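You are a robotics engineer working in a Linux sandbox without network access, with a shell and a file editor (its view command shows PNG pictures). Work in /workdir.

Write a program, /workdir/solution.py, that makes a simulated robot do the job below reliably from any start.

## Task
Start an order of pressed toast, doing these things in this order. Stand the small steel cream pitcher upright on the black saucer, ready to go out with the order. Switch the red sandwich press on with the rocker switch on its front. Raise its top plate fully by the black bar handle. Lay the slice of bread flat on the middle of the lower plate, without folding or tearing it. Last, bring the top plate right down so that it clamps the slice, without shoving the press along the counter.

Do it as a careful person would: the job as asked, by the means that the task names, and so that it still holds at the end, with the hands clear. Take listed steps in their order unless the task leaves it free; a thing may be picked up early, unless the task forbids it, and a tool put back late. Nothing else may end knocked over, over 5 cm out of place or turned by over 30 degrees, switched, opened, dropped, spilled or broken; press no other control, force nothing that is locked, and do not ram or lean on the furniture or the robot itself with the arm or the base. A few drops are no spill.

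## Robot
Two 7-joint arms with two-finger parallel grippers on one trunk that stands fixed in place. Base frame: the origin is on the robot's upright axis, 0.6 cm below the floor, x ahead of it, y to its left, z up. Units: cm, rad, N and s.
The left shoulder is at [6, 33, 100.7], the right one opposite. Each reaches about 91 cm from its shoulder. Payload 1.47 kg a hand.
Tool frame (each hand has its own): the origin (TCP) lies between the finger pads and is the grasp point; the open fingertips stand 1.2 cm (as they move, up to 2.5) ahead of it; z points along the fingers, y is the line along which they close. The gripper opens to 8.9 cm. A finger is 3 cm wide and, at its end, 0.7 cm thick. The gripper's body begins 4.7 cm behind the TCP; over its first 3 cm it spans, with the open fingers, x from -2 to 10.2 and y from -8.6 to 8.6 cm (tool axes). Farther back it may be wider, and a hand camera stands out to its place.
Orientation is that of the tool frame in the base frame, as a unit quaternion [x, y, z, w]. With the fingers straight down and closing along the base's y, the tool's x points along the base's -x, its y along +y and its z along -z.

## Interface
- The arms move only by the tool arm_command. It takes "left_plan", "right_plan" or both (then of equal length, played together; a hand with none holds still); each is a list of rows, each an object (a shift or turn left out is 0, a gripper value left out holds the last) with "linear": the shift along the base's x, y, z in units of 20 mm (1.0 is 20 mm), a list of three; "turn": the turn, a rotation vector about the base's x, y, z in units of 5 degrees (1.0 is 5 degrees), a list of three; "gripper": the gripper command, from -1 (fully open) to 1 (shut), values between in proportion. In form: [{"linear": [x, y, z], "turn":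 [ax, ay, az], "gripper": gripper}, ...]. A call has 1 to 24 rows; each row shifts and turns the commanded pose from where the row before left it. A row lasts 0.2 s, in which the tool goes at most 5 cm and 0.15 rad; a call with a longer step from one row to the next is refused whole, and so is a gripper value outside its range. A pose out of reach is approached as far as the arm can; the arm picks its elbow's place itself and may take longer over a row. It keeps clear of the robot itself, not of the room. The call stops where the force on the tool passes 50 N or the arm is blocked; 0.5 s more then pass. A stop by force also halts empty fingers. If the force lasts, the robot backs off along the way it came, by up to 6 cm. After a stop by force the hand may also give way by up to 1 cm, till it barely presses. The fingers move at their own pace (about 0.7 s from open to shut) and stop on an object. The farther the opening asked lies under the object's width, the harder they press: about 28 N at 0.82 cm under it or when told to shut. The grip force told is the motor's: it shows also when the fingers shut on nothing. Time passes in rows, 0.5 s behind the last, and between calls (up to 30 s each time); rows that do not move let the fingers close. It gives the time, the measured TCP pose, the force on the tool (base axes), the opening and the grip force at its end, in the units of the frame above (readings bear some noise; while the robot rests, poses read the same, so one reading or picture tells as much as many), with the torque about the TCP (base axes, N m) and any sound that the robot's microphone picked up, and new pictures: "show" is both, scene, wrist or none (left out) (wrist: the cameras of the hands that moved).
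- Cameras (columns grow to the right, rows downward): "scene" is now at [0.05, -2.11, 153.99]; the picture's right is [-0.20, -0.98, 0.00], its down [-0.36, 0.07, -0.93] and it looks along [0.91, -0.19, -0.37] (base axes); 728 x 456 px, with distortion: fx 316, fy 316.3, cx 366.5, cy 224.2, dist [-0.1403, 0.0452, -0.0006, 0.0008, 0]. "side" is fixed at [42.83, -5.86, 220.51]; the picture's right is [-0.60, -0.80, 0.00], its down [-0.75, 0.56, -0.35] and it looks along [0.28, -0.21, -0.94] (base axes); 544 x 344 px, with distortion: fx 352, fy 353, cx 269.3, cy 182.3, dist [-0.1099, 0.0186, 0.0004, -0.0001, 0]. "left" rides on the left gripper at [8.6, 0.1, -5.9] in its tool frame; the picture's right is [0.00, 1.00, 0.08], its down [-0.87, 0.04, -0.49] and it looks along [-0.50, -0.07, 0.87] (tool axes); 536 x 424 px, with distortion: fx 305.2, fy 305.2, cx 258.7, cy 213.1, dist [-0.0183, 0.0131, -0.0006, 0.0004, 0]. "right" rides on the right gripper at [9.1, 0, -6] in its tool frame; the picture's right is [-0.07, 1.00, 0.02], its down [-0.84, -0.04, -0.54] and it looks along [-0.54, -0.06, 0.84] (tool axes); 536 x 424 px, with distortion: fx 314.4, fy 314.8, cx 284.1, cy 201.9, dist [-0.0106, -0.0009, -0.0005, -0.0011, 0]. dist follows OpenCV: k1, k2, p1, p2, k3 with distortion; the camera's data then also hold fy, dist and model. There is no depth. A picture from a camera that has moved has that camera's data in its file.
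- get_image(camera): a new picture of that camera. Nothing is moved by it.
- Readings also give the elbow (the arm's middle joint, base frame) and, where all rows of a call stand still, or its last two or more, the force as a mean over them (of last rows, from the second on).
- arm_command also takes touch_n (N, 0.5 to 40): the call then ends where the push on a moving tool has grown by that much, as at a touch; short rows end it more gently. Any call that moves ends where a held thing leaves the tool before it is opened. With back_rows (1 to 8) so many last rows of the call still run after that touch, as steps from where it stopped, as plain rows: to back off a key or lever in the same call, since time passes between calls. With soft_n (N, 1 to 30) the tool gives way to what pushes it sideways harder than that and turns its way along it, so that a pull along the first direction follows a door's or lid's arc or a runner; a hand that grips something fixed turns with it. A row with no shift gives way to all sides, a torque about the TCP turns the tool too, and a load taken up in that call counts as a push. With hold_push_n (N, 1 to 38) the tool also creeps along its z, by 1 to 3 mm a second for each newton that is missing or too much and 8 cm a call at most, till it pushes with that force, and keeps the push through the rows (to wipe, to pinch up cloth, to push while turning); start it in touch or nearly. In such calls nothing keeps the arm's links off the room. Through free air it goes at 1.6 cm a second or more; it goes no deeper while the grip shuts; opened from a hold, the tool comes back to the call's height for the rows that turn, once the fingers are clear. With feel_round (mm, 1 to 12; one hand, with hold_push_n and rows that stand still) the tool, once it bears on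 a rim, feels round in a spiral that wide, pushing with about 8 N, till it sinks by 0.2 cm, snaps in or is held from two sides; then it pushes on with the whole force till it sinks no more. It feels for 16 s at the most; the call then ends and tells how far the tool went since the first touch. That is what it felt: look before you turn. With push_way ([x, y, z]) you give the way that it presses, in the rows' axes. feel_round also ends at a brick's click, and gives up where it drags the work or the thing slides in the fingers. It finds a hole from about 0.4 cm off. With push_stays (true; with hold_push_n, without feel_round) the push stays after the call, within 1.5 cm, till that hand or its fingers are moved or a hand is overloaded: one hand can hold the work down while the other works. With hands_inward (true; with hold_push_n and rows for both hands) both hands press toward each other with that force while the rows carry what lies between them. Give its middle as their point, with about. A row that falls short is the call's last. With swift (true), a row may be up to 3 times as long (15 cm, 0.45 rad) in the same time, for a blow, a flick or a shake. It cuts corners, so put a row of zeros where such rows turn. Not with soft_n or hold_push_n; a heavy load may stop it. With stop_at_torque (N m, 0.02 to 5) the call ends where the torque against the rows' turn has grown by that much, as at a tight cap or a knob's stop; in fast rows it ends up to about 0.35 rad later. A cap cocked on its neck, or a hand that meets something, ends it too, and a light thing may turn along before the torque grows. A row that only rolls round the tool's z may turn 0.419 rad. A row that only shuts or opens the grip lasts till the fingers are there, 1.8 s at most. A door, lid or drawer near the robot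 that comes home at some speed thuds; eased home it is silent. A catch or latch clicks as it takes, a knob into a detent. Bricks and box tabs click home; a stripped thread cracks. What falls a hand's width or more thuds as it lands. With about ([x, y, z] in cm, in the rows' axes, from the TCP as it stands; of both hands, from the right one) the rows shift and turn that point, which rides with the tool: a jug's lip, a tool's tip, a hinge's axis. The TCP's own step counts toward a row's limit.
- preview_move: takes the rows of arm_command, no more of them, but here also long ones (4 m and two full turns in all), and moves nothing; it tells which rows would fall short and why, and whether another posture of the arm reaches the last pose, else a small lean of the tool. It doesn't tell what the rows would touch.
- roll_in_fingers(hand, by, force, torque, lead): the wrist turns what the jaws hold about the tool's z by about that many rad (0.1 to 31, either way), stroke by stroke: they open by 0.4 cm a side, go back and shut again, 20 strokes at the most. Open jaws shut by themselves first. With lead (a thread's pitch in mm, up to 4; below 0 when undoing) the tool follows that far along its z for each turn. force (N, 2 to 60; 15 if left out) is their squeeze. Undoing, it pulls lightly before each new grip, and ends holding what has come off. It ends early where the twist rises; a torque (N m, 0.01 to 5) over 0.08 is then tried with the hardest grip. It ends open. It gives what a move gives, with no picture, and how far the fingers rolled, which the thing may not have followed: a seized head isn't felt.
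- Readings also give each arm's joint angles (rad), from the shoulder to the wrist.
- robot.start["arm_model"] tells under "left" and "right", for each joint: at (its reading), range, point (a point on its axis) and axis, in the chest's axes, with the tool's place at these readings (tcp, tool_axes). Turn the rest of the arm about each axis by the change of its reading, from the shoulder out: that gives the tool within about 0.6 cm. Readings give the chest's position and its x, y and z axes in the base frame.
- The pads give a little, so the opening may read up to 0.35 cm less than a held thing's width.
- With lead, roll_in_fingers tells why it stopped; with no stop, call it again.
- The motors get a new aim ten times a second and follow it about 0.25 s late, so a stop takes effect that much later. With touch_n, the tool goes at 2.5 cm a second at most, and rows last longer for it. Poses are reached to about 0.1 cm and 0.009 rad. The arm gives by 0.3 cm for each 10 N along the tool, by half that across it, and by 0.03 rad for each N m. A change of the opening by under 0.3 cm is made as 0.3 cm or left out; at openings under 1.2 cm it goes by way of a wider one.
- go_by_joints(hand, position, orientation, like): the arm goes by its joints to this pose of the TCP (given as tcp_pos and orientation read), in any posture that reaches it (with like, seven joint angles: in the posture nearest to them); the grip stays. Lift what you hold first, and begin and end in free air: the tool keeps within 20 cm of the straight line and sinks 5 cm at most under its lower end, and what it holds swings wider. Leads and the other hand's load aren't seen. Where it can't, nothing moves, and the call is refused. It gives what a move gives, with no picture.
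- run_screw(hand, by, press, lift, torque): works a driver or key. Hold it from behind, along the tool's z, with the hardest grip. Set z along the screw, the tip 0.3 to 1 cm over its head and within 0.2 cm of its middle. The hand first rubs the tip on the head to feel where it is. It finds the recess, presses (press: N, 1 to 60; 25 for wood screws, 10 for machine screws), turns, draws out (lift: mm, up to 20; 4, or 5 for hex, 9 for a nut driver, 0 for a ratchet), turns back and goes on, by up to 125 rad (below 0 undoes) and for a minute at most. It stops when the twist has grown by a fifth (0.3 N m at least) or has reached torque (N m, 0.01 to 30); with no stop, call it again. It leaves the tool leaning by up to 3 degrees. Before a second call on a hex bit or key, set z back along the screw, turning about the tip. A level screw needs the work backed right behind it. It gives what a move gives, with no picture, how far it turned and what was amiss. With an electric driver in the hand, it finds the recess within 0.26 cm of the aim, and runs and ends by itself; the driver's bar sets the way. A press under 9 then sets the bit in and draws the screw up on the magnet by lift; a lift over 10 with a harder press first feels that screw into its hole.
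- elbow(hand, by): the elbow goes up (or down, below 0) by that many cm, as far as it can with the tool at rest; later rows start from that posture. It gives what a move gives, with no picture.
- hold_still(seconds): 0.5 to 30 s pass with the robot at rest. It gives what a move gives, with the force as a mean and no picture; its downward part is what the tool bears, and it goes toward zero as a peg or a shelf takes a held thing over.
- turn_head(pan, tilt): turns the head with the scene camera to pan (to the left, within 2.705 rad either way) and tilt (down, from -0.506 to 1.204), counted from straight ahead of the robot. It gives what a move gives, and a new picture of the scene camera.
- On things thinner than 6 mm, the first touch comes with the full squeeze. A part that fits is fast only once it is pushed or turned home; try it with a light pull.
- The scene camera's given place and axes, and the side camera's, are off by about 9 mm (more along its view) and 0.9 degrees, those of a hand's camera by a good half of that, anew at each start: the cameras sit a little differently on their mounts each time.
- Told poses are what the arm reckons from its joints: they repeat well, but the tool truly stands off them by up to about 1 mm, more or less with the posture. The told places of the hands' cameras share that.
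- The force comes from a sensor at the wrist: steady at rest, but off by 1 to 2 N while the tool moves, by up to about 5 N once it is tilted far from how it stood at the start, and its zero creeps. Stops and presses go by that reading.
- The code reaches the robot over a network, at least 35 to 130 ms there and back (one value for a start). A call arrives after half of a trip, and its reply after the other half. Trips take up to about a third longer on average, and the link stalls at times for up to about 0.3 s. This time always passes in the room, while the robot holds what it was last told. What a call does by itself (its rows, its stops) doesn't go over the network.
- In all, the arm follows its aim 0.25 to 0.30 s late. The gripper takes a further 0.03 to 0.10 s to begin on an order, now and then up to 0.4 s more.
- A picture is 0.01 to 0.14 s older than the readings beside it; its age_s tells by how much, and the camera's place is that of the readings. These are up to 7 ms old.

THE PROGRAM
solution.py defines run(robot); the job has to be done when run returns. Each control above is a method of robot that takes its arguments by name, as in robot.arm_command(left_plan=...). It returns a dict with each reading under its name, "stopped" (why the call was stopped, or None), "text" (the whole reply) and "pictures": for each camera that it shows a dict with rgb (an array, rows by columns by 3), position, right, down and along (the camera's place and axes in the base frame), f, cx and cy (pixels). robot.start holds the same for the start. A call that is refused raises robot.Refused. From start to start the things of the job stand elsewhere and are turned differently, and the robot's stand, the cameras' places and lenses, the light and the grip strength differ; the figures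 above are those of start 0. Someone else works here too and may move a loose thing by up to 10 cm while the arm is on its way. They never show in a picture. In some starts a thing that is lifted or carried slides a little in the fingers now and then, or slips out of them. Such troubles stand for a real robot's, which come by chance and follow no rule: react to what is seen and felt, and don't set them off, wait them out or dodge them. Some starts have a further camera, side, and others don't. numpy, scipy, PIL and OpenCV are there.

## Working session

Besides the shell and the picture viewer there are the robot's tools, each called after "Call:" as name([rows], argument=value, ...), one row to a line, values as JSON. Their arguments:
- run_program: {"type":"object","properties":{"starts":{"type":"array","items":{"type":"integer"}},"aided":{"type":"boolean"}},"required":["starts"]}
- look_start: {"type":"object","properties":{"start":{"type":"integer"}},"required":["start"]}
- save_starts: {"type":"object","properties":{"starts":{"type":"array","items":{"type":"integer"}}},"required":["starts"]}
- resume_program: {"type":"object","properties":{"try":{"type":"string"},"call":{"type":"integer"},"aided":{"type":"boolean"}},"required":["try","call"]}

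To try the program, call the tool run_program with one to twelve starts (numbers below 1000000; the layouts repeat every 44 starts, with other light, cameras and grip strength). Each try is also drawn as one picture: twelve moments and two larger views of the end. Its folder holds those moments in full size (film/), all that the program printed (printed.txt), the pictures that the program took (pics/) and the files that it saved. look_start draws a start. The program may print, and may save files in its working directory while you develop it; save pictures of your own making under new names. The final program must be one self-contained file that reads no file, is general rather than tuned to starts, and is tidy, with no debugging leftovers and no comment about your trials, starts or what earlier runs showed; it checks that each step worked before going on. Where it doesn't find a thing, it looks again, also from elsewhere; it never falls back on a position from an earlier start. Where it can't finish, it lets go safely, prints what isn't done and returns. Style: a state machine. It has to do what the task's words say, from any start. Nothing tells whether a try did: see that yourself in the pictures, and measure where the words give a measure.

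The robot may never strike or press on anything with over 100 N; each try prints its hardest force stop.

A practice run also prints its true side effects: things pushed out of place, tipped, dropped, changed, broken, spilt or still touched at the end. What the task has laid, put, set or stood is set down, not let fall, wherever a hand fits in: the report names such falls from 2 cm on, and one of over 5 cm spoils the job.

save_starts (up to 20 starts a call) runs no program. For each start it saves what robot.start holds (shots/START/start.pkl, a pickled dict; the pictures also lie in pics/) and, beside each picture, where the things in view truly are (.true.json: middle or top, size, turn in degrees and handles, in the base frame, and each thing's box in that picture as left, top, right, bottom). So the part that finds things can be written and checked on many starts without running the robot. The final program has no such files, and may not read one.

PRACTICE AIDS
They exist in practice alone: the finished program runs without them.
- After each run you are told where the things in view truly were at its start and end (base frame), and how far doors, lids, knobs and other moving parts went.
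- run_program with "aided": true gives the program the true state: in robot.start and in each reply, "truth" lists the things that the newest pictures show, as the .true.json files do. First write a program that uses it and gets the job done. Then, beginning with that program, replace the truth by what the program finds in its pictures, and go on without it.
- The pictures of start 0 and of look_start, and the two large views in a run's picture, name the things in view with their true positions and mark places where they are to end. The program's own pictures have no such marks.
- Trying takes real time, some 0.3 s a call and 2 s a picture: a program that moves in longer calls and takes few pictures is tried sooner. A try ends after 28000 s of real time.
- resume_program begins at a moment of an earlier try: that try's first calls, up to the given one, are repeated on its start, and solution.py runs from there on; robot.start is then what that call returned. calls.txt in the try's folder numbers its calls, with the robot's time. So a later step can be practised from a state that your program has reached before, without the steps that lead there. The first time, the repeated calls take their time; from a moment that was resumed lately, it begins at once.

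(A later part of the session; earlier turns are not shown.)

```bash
            body.move(hand, [self.bar_pose(angle, *style) for angle in np.linspace(a, b, int(abs(b - a) / 2.6) + 2)[1:]])
            print('   swung',b,body.force(hand)@self.kitchen.press.axes@turn((0,1,0),b),body.opening(hand)) #DBG

        try:
            body.move(hand, poses[1:2], step=0.5, touch_n=6)
            body.grip(hand, BAR_HELD)
            self.check_hold(hand, 2.0, 2.6)
            for a, b in ((start, 60), (60, end)):
                opening = BAR_HELD if max(a, b) > 60 else BAR_CAGED
                if (a, opening) != (start, BAR_HELD):
                    body.grip(hand, opening)
                swing(a, b)
        finally:
            body.grip(hand, BAR_FREE)
            body.glide(hand, body.shifted(hand, -7 * body.aim[hand][1][:, 2]), step=1.5)
        self.kitchen.raised = FULLY_RAISED * (end > start)

    def see_plate(self):
        """Tells from the head how far the top plate stands raised."""
        view, kitchen = next(self.overview()), self.kitchen
        fits = {angle: refine(view, lambda v, p: press_shape(v, p, angle)[angle > 0:], kitchen.press, 1.5, (1, 1, 1, 0)).score
                for angle in (0.0, FULLY_RAISED)}
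        print('   plate',fits) #DBG
        kitchen.raised = max(fits, key=fits.get)
        return view

    def raise_plate(self):
        """Past the upright the plate leans back onto its stop, should the arm not reach all the way."""
        end = next((end for end in (99.5, 95, 91) if self.body.plan(*self.bar_ways(0, end))), 88)
        self.swing_plate(0, end)
        view = self.see_plate()
        if not self.kitchen.raised:
            raise Trouble("the top plate does not stand open")
        self.done = 3
        return self.find_slice

    def find_slice(self):
        bread = self.kitchen.bread = self.seek("slice", self.find_bread, 0.5)
        return self.check_slice if self.over_plate(bread.at) else self.slide_to_edge

    def slide(self, goals, forward):
        """Slides the slice to one of these (cost, place) with two fingertips resting on it that far ahead of its middle."""
        kitchen, body, bread = self.kitchen, self.body, self.kitchen.bread
        solids, ways = kitchen.solids(), []

        def poses_for(start, goal, heading, pitch):
            spin = turn(UP, wrap(start.yaw - goal.yaw, 180))
            axes = tool_frame(heading, pitch)
            offset = forward + (BREAD_THICKNESS - 0.25 + 1.2 * cos(pitch)) * UP - lead(BREAD_PUSHED) * axes[:, 2]
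            first, last = (start.at + spin @ offset, spin @ axes), (goal.at + offset, axes)
            return [(first[0] - 12 * first[1][:, 2], first[1]), first, last, (last[0] - 12 * axes[:, 2], axes)]

        for (cost, goal), heading, pitch in itertools.product(goals, kitchen.counter.yaw + np.arange(-180, 180, 30), (90, 75, 60)):
            ways.append((cost + (90 - pitch) / 20 + abs(sin(heading - kitchen.counter.yaw)), poses_for(bread, goal, heading, pitch), (goal, heading, pitch)))
        hand, _, style = body.choose(ways, [(BREAD_PUSHED, solids, ("counter", "press"))] * 4)
        seen = self.find_bread(self.eyes.hand(hand), around(bread, 5, 0.8))
        found('slice',seen) #DBG
        if seen.score < 0.5 or apart(seen, bread) > 2.5 or abs(wrap(seen.yaw - bread.yaw, 90)) > 20:
            raise Trouble("the slice is not where it was")
        poses = poses_for(Place(seen.at, bread.yaw + wrap(seen.yaw - bread.yaw, 90)), *style)
        try:
            body.move(hand, [poses[0], (poses[1][0] + 1.5 * UP, poses[1][1])], step=2.5)
            body.move(hand, poses[1:3], step=1, swing=0.1)
            print('   slid',body.force(hand)) #DBG
        finally:
            body.glide(hand, body.shifted(hand, UP) + body.shifted(hand, poses[3][0] - poses[2][0]), step=2.5)
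        kitchen.bread = self.find_bread(self.eyes.hand(hand), around(style[0], 5, 0.8))
        found('slice',kitchen.bread) #DBG
        if kitchen.bread.score < 0.5 or apart(kitchen.bread, style[0]) > 1.5:
            raise Trouble("the slice did not follow the fingers")

    def carry_ways(self, bread):
        """Ways to pinch the slice where it overhangs the edge and to lay it on the plate, and their stages."""
        kitchen, counter = self.kitchen, self.kitchen.counter
        depth, along, _ = counter.local(bread.at)
        half = bread.half[int(abs(wrap(bread.yaw - counter.yaw, 180)) > 45)]
        ways = []
        for aside, pitch, roll, turned in itertools.product(range(-45, 46, 15), (20, 25, 30), (90, -90), range(-75, 76, 15)):
            heading, laying = counter.yaw + aside, kitchen.press.yaw + turned
            ahead, onward, under = level(heading), level(laying), (0.1 + 3.2 * sin(pitch)) * UP
            tip = counter.world((-0.25 - 1.5 * abs(sin(aside)), along - 2.5 * sin(aside), 0))
            middle = (bread.at - tip) @ turn(UP, heading) + (0.4, 0, 0)
            free = middle[0] + half * (1 + 0.3 * abs(sin(2 * aside)))
            far_edge = kitchen.press.world(PLATE) - turn(UP, laying) @ middle + free * onward

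            def lowered(slope, opening=BREAD_HELD, shift=0):
                return by_lower_tip(far_edge + free * (sin(slope) * UP - cos(slope) * onward) + shift,
                                    laying, np.interp(slope, (6, 68), (39, 55)), roll, opening)

            poses = [by_lower_tip(tip - 4 * ahead + 8 * UP, heading, 35, roll, BREAD_FREE),
                     by_lower_tip(tip - 4.5 * ahead - under, heading, pitch, roll, BREAD_FREE),
                     by_lower_tip(tip - under, heading, pitch, roll, BREAD_FREE),
                     by_lower_tip(tip + 0.5 * UP + 0.6 * ahead, heading, pitch, roll, BREAD_HELD),
                     by_lower_tip(tip + (free + 1.5) * UP + 3.5 * ahead, heading, 60, roll, BREAD_HELD),
                     by_lower_tip(tip + (free + 8) * UP + 9 * counter.axes[:, 0], heading, 58, roll, BREAD_HELD),
                     lowered(68, shift=2.5 * UP), lowered(68), lowered(48), lowered(27), lowered(6),
                     lowered(6, BREAD_LOOSE), lowered(6, BREAD_LOOSE, -3.5 * onward), lowered(6, BREAD_LOOSE, 8 * UP - 6.5 * onward)]
            ways.append(((aside / 25) ** 2 + abs(pitch - 22) / 30 + abs(turned - aside) / 150, poses, (aside, pitch, roll, turned)))
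        solids = kitchen.solids()
        return ways, ([(BREAD_FREE, solids, ("counter",))] * 3 + [(BREAD_HELD, solids, ("counter", "press"))] * 8
                      + [(BREAD_LOOSE, solids, ("press",))] * 3)

    def slide_to_edge(self):
        """The slice is too limp to be taken across; it is slid partly over the edge, to be taken by its faces."""
        kitchen, counter = self.kitchen, self.kitchen.counter
        if self.visits[self.slide_to_edge] > 1:
            kitchen.bread = self.seek("slice", self.find_bread, 0.5)
        bread, solids, goals = kitchen.bread, kitchen.solids(), []
        for along, side in itertools.product((0, -3, 3, -6, 6), (0, 1)):
            goal = Place(counter.world((bread.half[side] - OVERHANG, counter.local(bread.at)[1] + along, 0)), counter.yaw + 90 * side)
            goal.half, spin = bread.half, wrap(goal.yaw - bread.yaw, 180)
            crusts = np.array([Place(bread.at + part * (goal.at - bread.at), bread.yaw + part * spin).world(slab(UP, bread.half, 1.5))
                               for part in np.linspace(0.2, 1, 9)])
            gap = min(solids[name](crusts).min() for name in ("press", "saucer"))
            plans = self.body.plan(*self.carry_ways(goal)) if abs(spin) < 60 else []
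            if plans:
                goals.append((plans[0][0] + abs(along) / 20 + abs(spin) / 60 + 2 * np.exp(-gap), goal))
        self.slide(goals, 1.0 * counter.axes[:, 0])
        return self.lay_slice

    def lay_slice(self):
        """Pinches the overhang, lifts the slice till it hangs, lands its far edge on the plate and lowers the rest."""
        kitchen, body = self.kitchen, self.body
        hand, poses, _ = body.choose(*self.carry_ways(kitchen.bread))
        body.move(hand, poses[1:2], step=1.5)
        body.glide(hand, poses[2:3], step=0.5, touch_n=4)
        peek(self,hand,'under') #DBG
        body.glide(hand, poses[3:4], step=0.6, opening=BREAD_HELD)
        body.grip(hand, BREAD_HELD)
        peek(self,hand,'shut') #DBG
        body.move(hand, poses[4:5], step=1, swing=0.08)
        peek(self,hand,'up') #DBG
        body.move(hand, poses[5:7], step=2)
        peek(self,hand,'over') #DBG
        body.move(hand, poses[7:11], step=0.8)
        body.glide(hand, poses[11:12], opening=BREAD_LOOSE)
        body.glide(hand, poses[12:13], step=0.6)
        body.glide(hand, poses[13:], step=2)
        return self.check_slice

    def check_slice(self):
        """Sees that the slice lies spread out in the middle of the plate, and slides it there if it is off."""
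        kitchen = self.kitchen
        middle = Place(kitchen.press.world(PLATE))
        bread = self.find_bread(self.look_at(middle.at, 24, [self.body.busy] if self.body.busy else HANDS), around(middle, 12, 0.9))
        found('slice',bread) #DBG
        if bread.score < 0.5 or not self.over_plate(bread.at):
            return self.find_slice
        kitchen.bread = bread
        if apart(bread, middle) > 1.6:
            self.slide([(0, Place(middle.at, bread.yaw))], np.zeros(3))
            return self.check_slice
        self.done = 4
        return self.lower_plate

    def lower_plate(self):
        self.swing_plate(FULLY_RAISED, 1.3)
        self.see_plate()
        if self.kitchen.raised:
            raise Trouble("the top plate still stands open")
        self.done = 5
        return None


def run(robot):
    Job(robot).run()
EOF
cat >> src/f_find.py <<'EOF'

def lamp_is_lit(view, press):
    """The lamp beside the rocker shows as a small spot that is far brighter than all round it."""
    spots = LAMP + grid((-0.9, 1), (-0.9, 1), 0.1)[:, [2, 0, 1]]
    halo = view.read(view.rgb[..., 1], press.world(spots[:, None] + ring(0.65, 0, 12)[:, [2, 0, 1]]))
    glow = view.read(view.rgb[..., 1], press.world(spots)) - np.nan_to_num(halo).max(1)
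    print('   lamp',np.nan_to_num(glow).max(),np.isnan(glow).mean()) #DBG
    return np.nan_to_num(glow).max() > 70

EOF
cat > dev/dbg.py <<'EOF'


import time, pickle, os
np.set_printoptions(precision=2,suppress=True,linewidth=170)
D=dict(T={},n=0,state='',t0=time.time(),calls=0)
Place.__repr__=lambda p:'<%s %.1f>'%(p.at.round(2),p.yaw)
_call=Body.call
def _c(s,control,**k):
    r=_call(s,control,**k); D['calls']+=1
    for x in r.get('truth') or []: D['T'][x['name']]=x
    if r.get('stopped'): print('   stopped:',r['stopped'][:160],[s.force(h) for h in HANDS if h+'_plan' in k])
    for l in r['text'].split('\n'):
        if 'sound' in l.lower() or 'hear' in l.lower(): print('   ',l[:100])
    return r
Body.call=_c
def keep(view,cam,body):
    D['n']+=1
    pickle.dump(dict(position=view.at,right=view.axes[0],down=view.axes[1],along=view.axes[2],f=view.focal[0],fy=view.focal[1],cx=view.centre[0],cy=view.centre[1],dist=view.distortion,rgb=view.rgb.astype(np.uint8),shown=view.shown>0,truth=dict(D['T']),
        pose=body.pose(cam) if cam in HANDS else None,opening=body.opening(cam) if cam in HANDS else None,K=plain(D['job'].kitchen)),open('v%02d_%s_%s.pkl'%(D['n'],D['state'],cam),'wb'))
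def plain(o): return {k:(('P',v.at,v.yaw,v.score,v.half) if isinstance(v,Place) else v) for k,v in vars(o).items() if k not in('body','robot','arms','now','eyes','kitchen','visits','aim')}
def unplain(o,d):
    for k,v in d.items():
        if isinstance(v,tuple) and isinstance(v[0],str) and v[0]=='P': p=Place(v[1],v[2]); p.score,p.half=v[3:]; v=p
        setattr(o,k,v)
def true_place(name):
    T=D['T']; t=T.get({'press':'sandwich press plate','pitcher':'cream pitcher','slice':'slice of bread'}.get(name,name))
    if not t: return None
    if name=='press': return Place(np.array(t['pivot'])-HINGE,bearing(t['axis'])-90 if t['now']>30 else bearing(np.subtract(t['pivot'],t['handles'][0])))
    if name=='slice': k=np.array(t['corners']); return Place(np.array(t['centre'])-.62*UP,bearing(k[1]-k[0]+k[2]-k[3]))
    return Place(np.r_[t['centre'][:2],t['foot_top_z'][0]]-1.55*level(t['yaw'])*(name=='pitcher'),t['yaw'])
def found(name,p):
    t=true_place(name); print('   found',name,p,'%.2f'%p.score,p.half if p.half is not None else '','err %s %.1f'%(p.at-t.at,wrap(p.yaw-t.yaw,90 if name=='slice' else 360)*(name in('slice','press','pitcher'))) if t else '')
def entered(job,state):
    D['state']=state.__name__; D['job']=job
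    print('==',state.__name__,'call',D['calls'],'t',job.body.now['t'],'real',round(time.time()-D['t0']),flush=True)
    pickle.dump(dict(state=state.__name__,calls=D['calls'],T=D['T'],parts=[plain(o) for o in(job,job.body,job.eyes,job.kitchen)],start={k:job.body.now[k] for k in job.body.now if k not in('pictures','truth')}),open('s%03d.pkl'%D['calls'],'wb'))
def peek(job,hand,tag):
    s=D['state']; D['state']=tag; job.eyes.hand(hand,False); D['state']=s; b=job.body; t=D['T'].get('slice of bread'); p,R=b.pose(hand)
    print('   ',tag,'w',b.opening(hand),'g',b.now[hand+'_grip_force'],'F',b.force(hand),((np.array(t['centre'])-p)@R,job.kitchen.counter.local(t['centre'])) if t else '')
def resumed(job):
    if 'R' not in D: return None
    R=D['R']; D['calls']=R['calls']; D['T']=R['T']
    for o,d in zip((job,job.body,job.eyes,job.kitchen),R['parts']): unplain(o,d)
    return getattr(job,R['state'])
_run=run
def run(robot):
    for x in robot.start.get('truth') or []: D['T'][x['name']]=x
    if 'arm_model' not in robot.start:
        D['R']=pickle.load(open('/workdir/resume.pkl','rb')); robot.start={**D['R']['start'],**robot.start}
    _run(robot)
EOF
cat > mk.sh <<'EOF'
#!/bin/bash
cd /workdir; for f in src/*.py; do cat $f | sed -e :a -e '/^\n*$/{$d;N;ba' -e '}'; echo; echo; done > solution.py; cat dev/dbg.py "$@" >> solution.py; python3 -m py_compile solution.py; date
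EOF
cat > dry.py <<'EOF'
"""Dry run of the planning of all states on the known layouts."""
from lib import *
from fake import Fake
import os, multiprocessing, io, contextlib
exec(open('/workdir/dev/dbg.py').read())
KK=pickle.load(open('/workdir/kitchens.pkl','rb'))
def one(s):
  out=io.StringIO()
  with contextlib.redirect_stdout(out):
    f=Fake(s); j=Job(f); K=j.kitchen; b=j.body
    for n,(at,yaw) in KK[s].items(): p=Place(at,yaw); p.score=1; setattr(K,n,p)
    K.bread.half=np.array([5.7,5.2]); eye=np.array(f.start['pictures']['scene']['position'])
    class Stop(Exception): pass
    ch=b.choose
    def choose(ways,stages,hands=HANDS):
        h,po,n=ch(ways,stages,hands); b.glide(h,po[1:] or po); j.note=n; raise Stop
    b.choose=choose
    def go(name,fn):
        t=time.process_time(); print(name,end='')
        try: fn()
        except Stop: pass
        except Trouble as e: print(' TROUBLE',e)
        if time.process_time()-t>8: print('   slow',round(time.process_time()-t))
    print('START',s,'counter yaw',round(K.counter.yaw),'robot',K.counter.local((0,0,0))[:2].round())
    for h in HANDS: go('settle',lambda:b.settle(h,K.solids(),eye,j.beside_press((0,61),(-35,56),30)))
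    only=os.environ.get('ONLY','')
    def go2(n,fn):
        if not only or n in only: go(n,fn)
    go2('look',j.measure_press); go2('feel',j.feel_counter); j.visits={j.move_pitcher:1,j.slide_to_edge:1}; go2('pitch',j.move_pitcher)
    K.pitcher=Place(K.saucer.at+.9*UP,K.pitcher.yaw); j.measure_press=lambda:K.press
    go2('switch',j.switch_on); go2('raise',j.raise_plate); K.raised=100; go2('slide',j.slide_to_edge)
    if isinstance(getattr(j,'note',[0])[0],Place): K.bread=j.note[0]; go2('lay',j.lay_slice)
    go2('check',j.check_slice); go2('lower',j.lower_plate); go('park\n',lambda:b.park(K.solids()))
  return out.getvalue()
if __name__=='__main__':
    with multiprocessing.Pool(os.cpu_count()) as p:
        for o in p.imap(one,[int(a) for a in sys.argv[1:]] or sorted(KK)): print(o.replace('np.float64','').replace('   chose',''),end='')
EOF
cat > t.py <<'EOF'
from lib import *
KK={}
for s in range(20):
    if s==1: continue
    v=head(s); T=tplaces(truth(s)); P=find_press(v); C=find_counter(v,P); y=C.local(P.world(PLATE))[1]
    Kt=locate(v,kettle_shape,C.world(grid((30,52),(y+20,y+70),1.5)),1.2)
    print(s,(P.at-T['press'].at).round(1),'%.2f %.2f'%(P.score,Kt.score),end=' | ')
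    mv=lambda p: Place(T['press'].world(P.local(p.at)),p.yaw+T['press'].yaw-P.yaw)
    T['counter'],T['kettle']=mv(C),mv(Kt); T.setdefault('bowl',Place(T['counter'].world((13,y-26,0)))); KK[s]={n:(p.at,p.yaw) for n,p in T.items()}
pickle.dump(KK,open('kitchens.pkl','wb'))
EOF
python3 t.py; nproc; export OMP_NUM_THREADS=1 OPENBLAS_NUM_THREADS=1; time python3 dry.py 0 4 6 11
```

```text
0 [11.5 -3.5 -4.5] 0.56 0.23 | 2 [-0.3 -0.1 -1.4] 0.65 0.56 | 3 [-0.3 -1.7  0.7] 0.67 0.60 | 4 [ 0.2  2.5 -0.5] 0.60 0.55 | 5 [1.  0.4 1.3] 0.62 0.53 | 6 [-1.   0.8 -0.4] 0.60 0.51 | 7 [-0.3 -2.6  0.7] 0.61 0.60 | 8 [ 1.4 -1.  -0.8] 0.58 0.57 | 9 [ 3.9 -2.1 -3.6] 0.47 0.29 | 10 [ 2.4  1.3 -0.4] 0.66 0.43 | 11 [-0.2 -0.2  1.3] 0.62 0.54 | 12 [ 0.1 -0.9  1. ] 0.56 0.38 | 13 [ 0.5 -0.2 -1.3] 0.56 0.48 | 14 [-0.1 -1.2 -1.9] 0.58 0.54 | 15 [-1.4 -0.1  0.5] 0.57 0.46 | 16 [ 0.2 -0.7 -1.1] 0.61 0.47 | 17 [-0.3 -0.2  0.2] 0.61 0.46 | 18 [ 0.6 -1.4 -0.1] 0.55 0.38 | 19 [0.  2.  0.9] 0.65 0.35 | 2
START 0 counter yaw 2 robot [-52.  63.]
settle   rest left 0.37 26.1 13.9 [-0.27 -0.48 -0.11  1.76  0.    1.52  0.  ]
settle   rest right 0.69 23.4 9.4 [ 0.4  -0.68 -0.65  1.53  0.    0.71  0.  ]
look right 0.1 (0, 70) [ 0.38 -0.37 -0.42  1.99 -0.11  0.77 -0.06]
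feel right 0.88 (0, 0, 65) [ 0.46 -0.21 -0.01  2.24 -0.27  0.73 -0.98]
pitch right 2.84 (40, 60, 7.2) [ 0.13  0.91  0.1   0.55  0.2   1.24 -0.58]
switch right 2.32 (50, 20, -30) [ 1.17 -1.19 -1.63  2.03  0.04  0.84 -2.06]
raise right 4.93 (0, 20, 0, -90, 0, 1.4) [-0.81 -0.36  0.39  2.9  -0.67 -0.79 -1.09]
   slow 10
slide right 2.41 (<[ 55.12 -13.63  92.  ] 1.8>, (1.8244430728938277), 75) [ 0.4   0.35 -0.05  1.36 -0.12  1.2   0.53]
   slow 8
lay right 1.22 (0, 25, -90, 0) [ 1.56 -0.79 -0.83  2.6  -1.66  0.99  0.06]
check right 0.14 (0, 70) [ 0.74 -0.21 -0.81  2.13 -0.12  0.43 -0.06]
lower TROUBLE no hand has a clear way
park
START 4 counter yaw -39 robot [-55.  38.]
settle   rest left 1.43 31.2 3.6 [-0.23 -0.33  0.18  1.77  0.    1.29  0.  ]
settle   rest right 1.61 9.0 16.4 [ 0.55 -0.93 -0.11  1.5   0.    1.31  0.  ]
look right 0.15 (0, 70) [-0.31 -1.12  0.01  2.41 -0.26  1.17  0.39]
feel right 1.34 (12, 0, 50) [-0.16 -0.12  0.65  2.16 -0.73  0.93  0.02]
pitch right 1.49 (90, 80, 7.2) [-0.46  0.46  0.32  1.15  0.01  1.46 -1.08]
switch right 2.19 (40, 20, -45) [-0.45 -1.08 -1.33  2.68  0.21  1.07 -2.55]
raise right 4.01 (-5, 20, 10, -90, 20, 0.5) [-1.06 -0.36 -0.97  2.81 -2.19 -1.23 -0.8 ]
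slide right 2.13 (<[ 49.14 -29.82  91.8 ] 51.1>, (-38.90789886471657), 90) [-0.14  0.02  0.12  1.72 -0.    1.4   0.65]
   slow 11
lay right 1.71 (0, 20, -90, 0) [ 0.76 -0.55 -0.09  2.61 -1.13  1.15  0.33]
check right 0.3 (0, 70) [ 0.56 -1.29 -0.49  2.64 -1.1   1.34  1.04]
lower right 3.35 (0, 20, 10, -90, 20, 0.5) [-0.44  0.13 -0.6   1.56 -1.63 -0.91  0.07]
park
START 6 counter yaw 4 robot [-31.  25.]
settle   rest left 0.91 13.7 12.9 [ 1.26 -0.65 -0.21  1.42  0.    0.78  0.  ]
settle   rest right 1.13 13.6 9.7 [-0.04 -0.66  0.17  1.81  0.    0.97  0.  ]
look right 0.11 (0, 70) [ 0.11 -0.86  0.49  2.25  0.05  1.01  0.48]
feel right 1.36 (-12, 0, 50) [ 0.2  -0.57  0.94  2.44 -0.23  0.71 -0.35]
pitch TROUBLE no hand has a clear way
switch right 3.39 (50, 30, -60) [-0.2  -0.16 -0.5   2.77 -1.98 -1.1  -0.45]
raise left 3.05 (5, 20, 25, 90, 0, 0.5) [ 1.44 -0.06  0.1   2.31 -1.25  1.4   0.67]
slide right 1.82 (<[32.27 16.39 90.7 ] 94.2>, (4.18648545961717), 90) [ 0.97  0.5  -0.    1.1  -0.    1.54  0.79]
   slow 16
lay right 1.53 (0, 25, -90, 0) [ 0.57  0.13  1.02  2.04 -1.16  1.28  0.45]
check right 0.17 (0, 70) [-0.01 -0.75  0.63  2.51  0.1   0.62  0.5 ]
lower left 2.93 (5, 20, 25, 90, 0, 0.5) [ 1.38  0.39 -0.94  1.24 -0.5   0.78 -0.64]
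park
START 11 counter yaw -3 robot [-41.  34.]
settle   rest left 0.49 20.8 18.2 [ 0.51 -0.48 -0.29  1.61  0.    0.69  0.  ]
settle   rest right 0.62 18.3 11.9 [ 0.56 -0.48 -0.08  1.43  0.    0.73  0.  ]
look right 0.12 (0, 70) [-0.15 -0.68  0.59  2.1   0.04  0.96  0.49]
feel right 1.24 (12, 0, 50) [ 1.22  0.62  0.01  1.2  -0.73  1.2  -0.06]
pitch left 3.07 (70, 50, 7.2) [ 0.89  0.95 -0.91  0.67  0.01  1.66  1.45]
switch right 2.58 (50, 20, -30) [-0.22 -0.08 -0.46  2.92 -1.55 -1.16 -0.21]
raise right 2.78 (0, 20, 10, -90, 0, 0.5) [ 0.46 -0.68  0.56  2.76 -1.23  0.75  0.44]
slide left 1.77 (<[44.09 14.58 91.9 ] 86.9>, (-3.1164237323758712), 90) [ 0.49  0.06 -0.11  1.67  0.01  1.41  0.6 ]
   slow 11
lay right 1.4 (0, 20, -90, 0) [ 1.92  0.19 -0.68  1.93 -0.99  1.03  0.28]
check right 0.17 (0, 70) [ 0.84 -0.4  -0.21  2.29 -0.77  0.78  1.11]
lower right 2.72 (0, 20, 25, -90, 0, 0.5) [ 1.08  0.35 -0.94  1.31 -0.25  0.57 -0.98]
park
real	0m51.742s
user	1m41.757s
sys	0m0.224s
```

```bash
cd /workdir && wc -l src/* dev/* *.py *.sh && cat src/a_geom.py src/b_arm.py src/c_world.py
```

```text
    81 src/a_geom.py
   102 src/b_arm.py
   117 src/c_world.py
   250 src/d_body.py
   157 src/e_view.py
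   128 src/f_find.py
    43 src/g_eyes.py
   490 src/h_job.py
    30 dev/aid.py
    54 dev/base.py
    27 dev/cam.py
    50 dev/dbg.py
    23 dev/e1.py
    34 dev/e2.py
    11 dev/e3.py
    36 dev/e4.py
    22 dev/e5.py
    25 dev/e6.py
    18 dev/e7.py
    20 dev/e8.py
    37 dry.py
    27 fake.py
    58 ff.py
    32 he.py
    36 kf.py
    36 lib.py
    13 mont.py
    30 pf.py
    23 room.py
    19 show.py
   555 solution.py
    10 t.py
    18 tab.py
     3 last.sh
     2 mk.sh
  2617 total
"""Starts an order of pressed toast.

A state machine stands the cream pitcher on the saucer, switches the sandwich
press on, raises its top plate, lays the slice of bread on the lower plate and
brings the top plate down. Things are found with the head camera, measured with
the hand cameras and by touch, and every move is first tried on a model of the
arms and of what stands around them. Lengths are in cm and forces in N; angles
of tools and things are in degrees, those of joints in rad.
"""
import itertools

import cv2
import numpy as np
from scipy import ndimage
from scipy.spatial.transform import Rotation

# ---------------------------------------------------------------- geometry

UP = np.array([0.0, 0.0, 1.0])
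HANDS = ("left", "right")
OPEN = 8.89


def unit(v):
    v = np.asarray(v, float)
    return v / (np.linalg.norm(v, axis=-1, keepdims=True) + 1e-12)


def sin(a):
    return np.sin(np.radians(a))


def cos(a):
    return np.cos(np.radians(a))


def wrap(a, period=360.0):
    return (a + period / 2) % period - period / 2


def xyz(x, y, z):
    return np.stack(np.broadcast_arrays(x, y, z), -1).astype(float)


def level(a):
    """The level unit vector with that heading."""
    return xyz(cos(a), sin(a), 0.0)


def bearing(v):
    return float(np.degrees(np.arctan2(v[1], v[0])))


def turn(axis, a):
    return Rotation.from_rotvec(np.radians(a) * np.asarray(axis, float)).as_matrix()


def rotvec(R):
    return Rotation.from_matrix(R).as_rotvec()


def tool_frame(heading, pitch, roll=0.0):
    """Fingers along that heading, pitched down; at no roll the camera is on top."""
    z = level(heading) * cos(pitch) - UP * sin(pitch)
    x = level(heading) * sin(pitch) + UP * cos(pitch)
    return np.column_stack([x, np.cross(z, x), z]) @ turn(UP, roll)


def lead(opening):
    """How far the fingertips stand ahead of the TCP at that opening."""
    return np.sqrt(5.5 ** 2 - (opening / 2 - 0.9) ** 2) - 2.99


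def between(start, end, step, swing):
    """Poses on the straight way from one (position, axes) to another, the last included."""
    shift, spin = end[0] - start[0], rotvec(end[1] @ start[1].T)
    n = int(max(1, np.ceil(np.linalg.norm(shift) / step), np.ceil(np.linalg.norm(spin) / swing)))
    parts = np.arange(1, n + 1)[:, None] / n
    return list(zip(start[0] + shift * parts, Rotation.from_rotvec(spin * parts).as_matrix() @ start[1]))


# ---------------------------------------------------------------- arm model

# Balls that cover the right arm's links (the left arm is its mirror image): the number of
# joints that carry the ball, its place from the shoulder with all joints at zero, its radius.
LINK_BALLS = np.array([
    (2, 0, 5, 1, 6.2), (2, 0, 5, 10, 5.8), (2, 0, 1, 17, 5.5), (3, 1.5, 1, 23, 5.5),
    (3, 5.2, 2, 29.3, 5.8), (4, 5.2, -6, 29.3, 5.8), (4, 1.5, -6, 35, 5), (4, -2.5, -3, 41, 5),
    (4, -2.5, 0, 47, 4.6), (5, -2.5, -2.5, 52, 4.8), (5, -2.5, -7, 57, 4.2), (5, -2.5, -6, 63.5, 4.6),
    (6, -2.5, 1, 63.5, 4.8), (6, -9.5, 0, 63, 5), (6, -10.1, 0, 68, 4.4), (6, -10.1, 0, 72.5, 4.4)])
FINGER_BALLS, HAND_BALLS = 24, 47


def hand_balls(opening):
    """Balls (x, y, z, radius) that cover the gripper in its tool frame, the fingers first."""
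    y, tip = opening / 2, lead(opening)
    knuckle = (0, np.interp(opening, (0, 3, OPEN), (4.5, 5.9, 7.9)),
               np.interp(opening, (0, 3, OPEN), (-4.5, -5.0, -7.1)), 1.0)
    pad = [(x, y + 0.35, tip - back, 0.4) for x in (-1.2, 0, 1.2) for back in (0.4, 1.9, 3.5)]
    finger = pad + [(0, y + 0.75, tip - back, 0.7) for back in (1.5, 2.7, 3.9)]
    side = [knuckle, (0, y + 1.1, tip - 4.7, 1.1), (0, y + 2.6, tip - 6.2, 1.1), (0, 3.2, -7.2, 2.5),
            (0.8, 2.3, -10.5, 3.0), (-0.8, 2.3, -10.5, 3.0), (0, 4.5, -17, 1.4), (-4.0, 1.0, -9.2, 1.4),
            (-4.0, 1.0, -11.6, 1.4)]
    middle = [(0, 0, -8, 3.4), (0, 0, -13.5, 4.3), (5.3, 0, -10.8, 1.2), (7.2, 0, -9.5, 1.2), (9.5, 0, -7.6, 2.6)]
    mirror = np.array([1, -1, 1, 1])
    return np.vstack([finger, finger * mirror, side, side * mirror, middle])


class Arm:
    """Kinematics of one arm; all methods work on batches of joint angles."""

    def __init__(self, model, chest):
        self.limits = np.array(model["range"])
        self.points = np.array(model["point"]) + chest
        self.axes = unit(model["axis"])
        self.tcp = np.array(model["tcp"]) + chest
        self.tool = Rotation.from_matrix(np.array(model["tool_axes"]).T).as_matrix()
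        spins, shifts = self.links(-np.array([model["at"]]))
        self.points = np.einsum("kij,kj->ki", spins[0, :7], self.points) + shifts[0, :7]
        self.axes = np.einsum("kij,kj->ki", spins[0, :7], self.axes)
        self.tcp, self.tool = spins[0, 7] @ self.tcp + shifts[0, 7], spins[0, 7] @ self.tool
        self.shoulder = self.points[0]
        self.sense = np.sign(self.axes[0, 2])
        self.cover = LINK_BALLS[:, 1:4] * [1, self.sense, 1] + self.shoulder

    def links(self, q):
        spins = np.tile(np.eye(3), (len(q), 8, 1, 1))
        shifts = np.zeros((len(q), 8, 3))
        for k, (point, axis) in enumerate(zip(self.points, self.axes)):
            K = np.cross(np.eye(3), axis)
            a = q[:, k, None, None]
            spins[:, k + 1] = spins[:, k] @ (np.eye(3) + np.sin(a) * K + (1 - np.cos(a)) * (K @ K))
            shifts[:, k + 1] = shifts[:, k] + (spins[:, k] - spins[:, k + 1]) @ point
        return spins, shifts

    def pose(self, q):
        spins, shifts = self.links(q)
        return spins[:, 7] @ self.tcp + shifts[:, 7], spins[:, 7] @ self.tool

    def follow(self, q, position, axes, rounds=3):
        """Goes to a pose with the least joint motion; gives the joints and what is left of the way."""
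        for k in range(rounds + 1):
            spins, shifts = self.links(q)
            tcp = spins[:, 7] @ self.tcp + shifts[:, 7]
            error = np.hstack([(position - tcp) / 30, rotvec(axes @ (spins[:, 7] @ self.tool).transpose(0, 2, 1))])
            if k == rounds:
                return q, 30 * np.linalg.norm(error, axis=1)
            lines = np.einsum("nkij,kj->nki", spins[:, :7], self.axes)
            points = np.einsum("nkij,kj->nki", spins[:, :7], self.points) + shifts[:, :7]
            J = np.concatenate([np.cross(lines, tcp[:, None] - points) / 30, lines], 2)
            step = (J @ np.linalg.solve(J.transpose(0, 2, 1) @ J + 1e-3 * np.eye(6), error[..., None]))[..., 0]
            step /= np.maximum(1, np.abs(step).max(1, keepdims=True) / 0.4)
            q = np.clip(q + step, self.limits[:, 0] + 0.03, self.limits[:, 1] - 0.03)

    def postures(self, position, axes):
        """Several postures for each of these poses, with the index of the pose that each reaches."""
        seeds = np.array([(swivel, -0.2, -swivel, 1.7, *wrist, 0) for swivel in (-0.9, 0, 0.9)
                          for wrist in ((0, 1.0), (1.5, 1.0), (-1.5, 1.0), (0, -0.7))])
        index = np.repeat(np.arange(len(position)), len(seeds))
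        q, position, axes = np.tile(seeds, (len(position), 1)), position[index], axes[index]
        wrist = position - 25 * axes[:, :, 2] - self.shoulder
        q[:, 0] += self.sense * np.arctan2(wrist[:, 1], np.maximum(wrist[:, 0], 5))
        for _ in range(4):
            twist = self.pose(q)[1].transpose(0, 2, 1) @ axes
            roll = np.arctan2(twist[:, 1, 0] - twist[:, 0, 1], twist[:, 0, 0] + twist[:, 1, 1])
            q[:, 6] = wrap(q[:, 6] + self.sense * roll, 2 * np.pi)
            q, rest = self.follow(q, position, axes, 4)
        return q[rest < 0.05], index[rest < 0.05]

    def slack(self, q):
        """How far the joints are from their stops, and the elbow from straight."""
        return np.minimum(np.minimum(q - self.limits[:, 0], self.limits[:, 1] - q).min(1), q[:, 3] - 0.42)

    def balls(self, q, opening):
        """Centres and radii of the balls that cover gripper and links, in that order."""
        spins, shifts = self.links(q)
        hand = hand_balls(opening)
        link = LINK_BALLS[:, 0].astype(int)
        on_hand = (self.tcp + hand[:, :3] @ self.tool.T) @ spins[:, 7].transpose(0, 2, 1) + shifts[:, 7, None]
        on_links = np.einsum("nkij,kj->nki", spins[:, link], self.cover) + shifts[:, link]
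        return np.concatenate([on_hand, on_links], 1), np.r_[hand[:, 3], LINK_BALLS[:, 4]]


# ---------------------------------------------------------------- the things and the room

PITCHER_RIM, PITCHER_BELLY, PITCHER_HEIGHT = 3.2, 3.8, 9.0
SAUCER_RADIUS, SAUCER_HEIGHT, SAUCER_FLOOR = 7.2, 2.1, 0.9
BOWL_RADIUS, BOWL_HEIGHT = 7.5, 4.7
BREAD_THICKNESS = 1.25
KETTLE_RADIUS = 16.6
USUAL_COUNTER_HEIGHT, COUNTER_THICKNESS = 91.0, 3.8
# The press in its own frame: from the counter under the hinge, x to its back, y to its left.
HINGE = np.array([0.0, 0.0, 7.15])
BAR = np.array([-30.1, 0.0, 8.55])
BAR_RADIUS = 1.1
ROCKER = np.array([-25.67, -11.0, 2.1])
LAMP = np.array([-24.9, -8.6, 2.8])
PLATE = np.array([-14.2, 0.0, 5.9])
FULLY_RAISED = 100.0


def box(origin, axes, low, high, rounding=0.0):
    """The distance function of a box."""
    middle, half = np.add(low, high) / 2, np.subtract(high, low) / 2 - rounding

    def distance(points):
        out = np.abs((points - origin) @ axes - middle) - half
        return np.linalg.norm(np.maximum(out, 0), axis=-1) + np.minimum(out.max(-1), 0) - rounding
    return distance


def drum(foot, radius, low, high):
    """The distance function of an upright cylinder."""
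    def distance(points):
        aside = np.linalg.norm(points[..., :2] - foot[:2], axis=-1) - radius
        above = np.abs(points[..., 2] - foot[2] - (low + high) / 2) - (high - low) / 2
        return np.hypot(np.maximum(aside, 0), np.maximum(above, 0)) + np.minimum(np.maximum(aside, above), 0)
    return distance


def rod(a, b, radius):
    """The distance function of a rod with round ends."""
    a, along = np.asarray(a, float), np.subtract(b, a)

    def distance(points):
        part = np.clip((points - a) @ along / (along @ along), 0, 1)
        return np.linalg.norm(points - a - part[..., None] * along, axis=-1) - radius
    return distance


class Place:
    """Where a thing stands and how it is turned."""

    def __init__(self, at, yaw=0.0):
        self.at, self.yaw = np.array(at, float), float(yaw)
        self.axes = turn(UP, yaw)
        self.score, self.half = 0.0, None

    def world(self, points):
        return self.at + np.asarray(points, float) @ self.axes.T

    def local(self, points):
        return (np.asarray(points, float) - self.at) @ self.axes


def swung(points, angle):
    """Points of the shut top plate when it is raised by that angle (in the press's frame)."""
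    return HINGE + (np.asarray(points, float) - HINGE) @ turn((0, 1, 0), angle).T


class Kitchen:
    """What is known of the room. The counter's place is on its front edge, level with the
    cereal dispenser's left side, with x toward the wall."""

    def __init__(self):
        self.counter = self.press = self.kettle = self.bowl = None
        self.pitcher = self.saucer = self.bread = None
        self.raised = 0.0

    @property
    def height(self):
        return self.counter.at[2]

    def solids(self, raised=None, without=()):
        """Distance functions of all that the arms keep clear of, by name."""
        raised = self.raised if raised is None else raised
        room, press = (self.counter.at, self.counter.axes), self.press
        top_axes = press.axes @ turn((0, 1, 0), raised)
        handle = press.world(swung([(-25, 10, 9.3), BAR + (0, 10, 0), BAR - (0, 10, 0), (-25, -10, 9.3)], raised))
        solids = {
            "counter": box(*room, (0, -60, -95), (70, 250, 0)),
            "drawers": box(*room, (-17, -60, -95), (5, 250, -4.8)),
            "back wall": box(*room, (60, -60, 0), (99, 250, 150)),
            "shelf": box(*room, (36, 0, 51), (70, 250, 85)),
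            "dispenser": box(*room, (27, -60, 0), (70, 2, 150)),
            "side wall": box(*room, (-150, -99, -95), (70, -46, 150)),
            "jam bins": box(*room, (-150, -60, 15), (-4, -33, 33)),
            "side shelf": box(*room, (-150, -60, 40), (2, -28, 150)),
            "back table": box(*room, (-150, -60, -95), (-62, 250, 0)),
            "press": box(press.at, press.axes, (-25.4, -15, -3), (1.5, 15, PLATE[2]), 1.0),
            "top plate": box(press.world(HINGE), top_axes, (-25.1, -15, -1.0), (0.5, 15, 5.0), 1.0),
            "left stay": rod(*handle[:2], BAR_RADIUS), "bar": rod(*handle[1:3], BAR_RADIUS),
            "right stay": rod(*handle[2:], BAR_RADIUS)}
        if self.kettle:
            solids["kettle"] = drum(self.kettle.at, KETTLE_RADIUS, 0, 36)
            solids["kettle dial"] = drum(self.kettle.at, KETTLE_RADIUS + 2.5, 3, 6.5)
            solids["kettle handles"] = drum(self.kettle.at, KETTLE_RADIUS + 4, 23, 30)
        if self.bowl:
            solids["bowl"] = drum(self.bowl.at, BOWL_RADIUS, 0, BOWL_HEIGHT)
        if self.pitcher:
            solids["pitcher"] = drum(self.pitcher.at, PITCHER_RIM + 0.2, 0, PITCHER_HEIGHT)
            solids["ear"] = box(self.pitcher.at, self.pitcher.axes, (3, -0.4, 2), (6.9, 0.4, 8.3), 0.4)
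        if self.saucer:
            beside = self.counter.local(self.saucer.at)[1]
            solids["saucer"] = drum(self.saucer.at, SAUCER_RADIUS, 0, SAUCER_HEIGHT)
            solids["batter cup"] = box(*room, (4, beside + 10, 0), (70, 250, 12))
            solids["waffle iron"] = box(*room, (10, beside + 22, 0), (70, 250, 24))
        return {name: solid for name, solid in solids.items() if name not in without}
```

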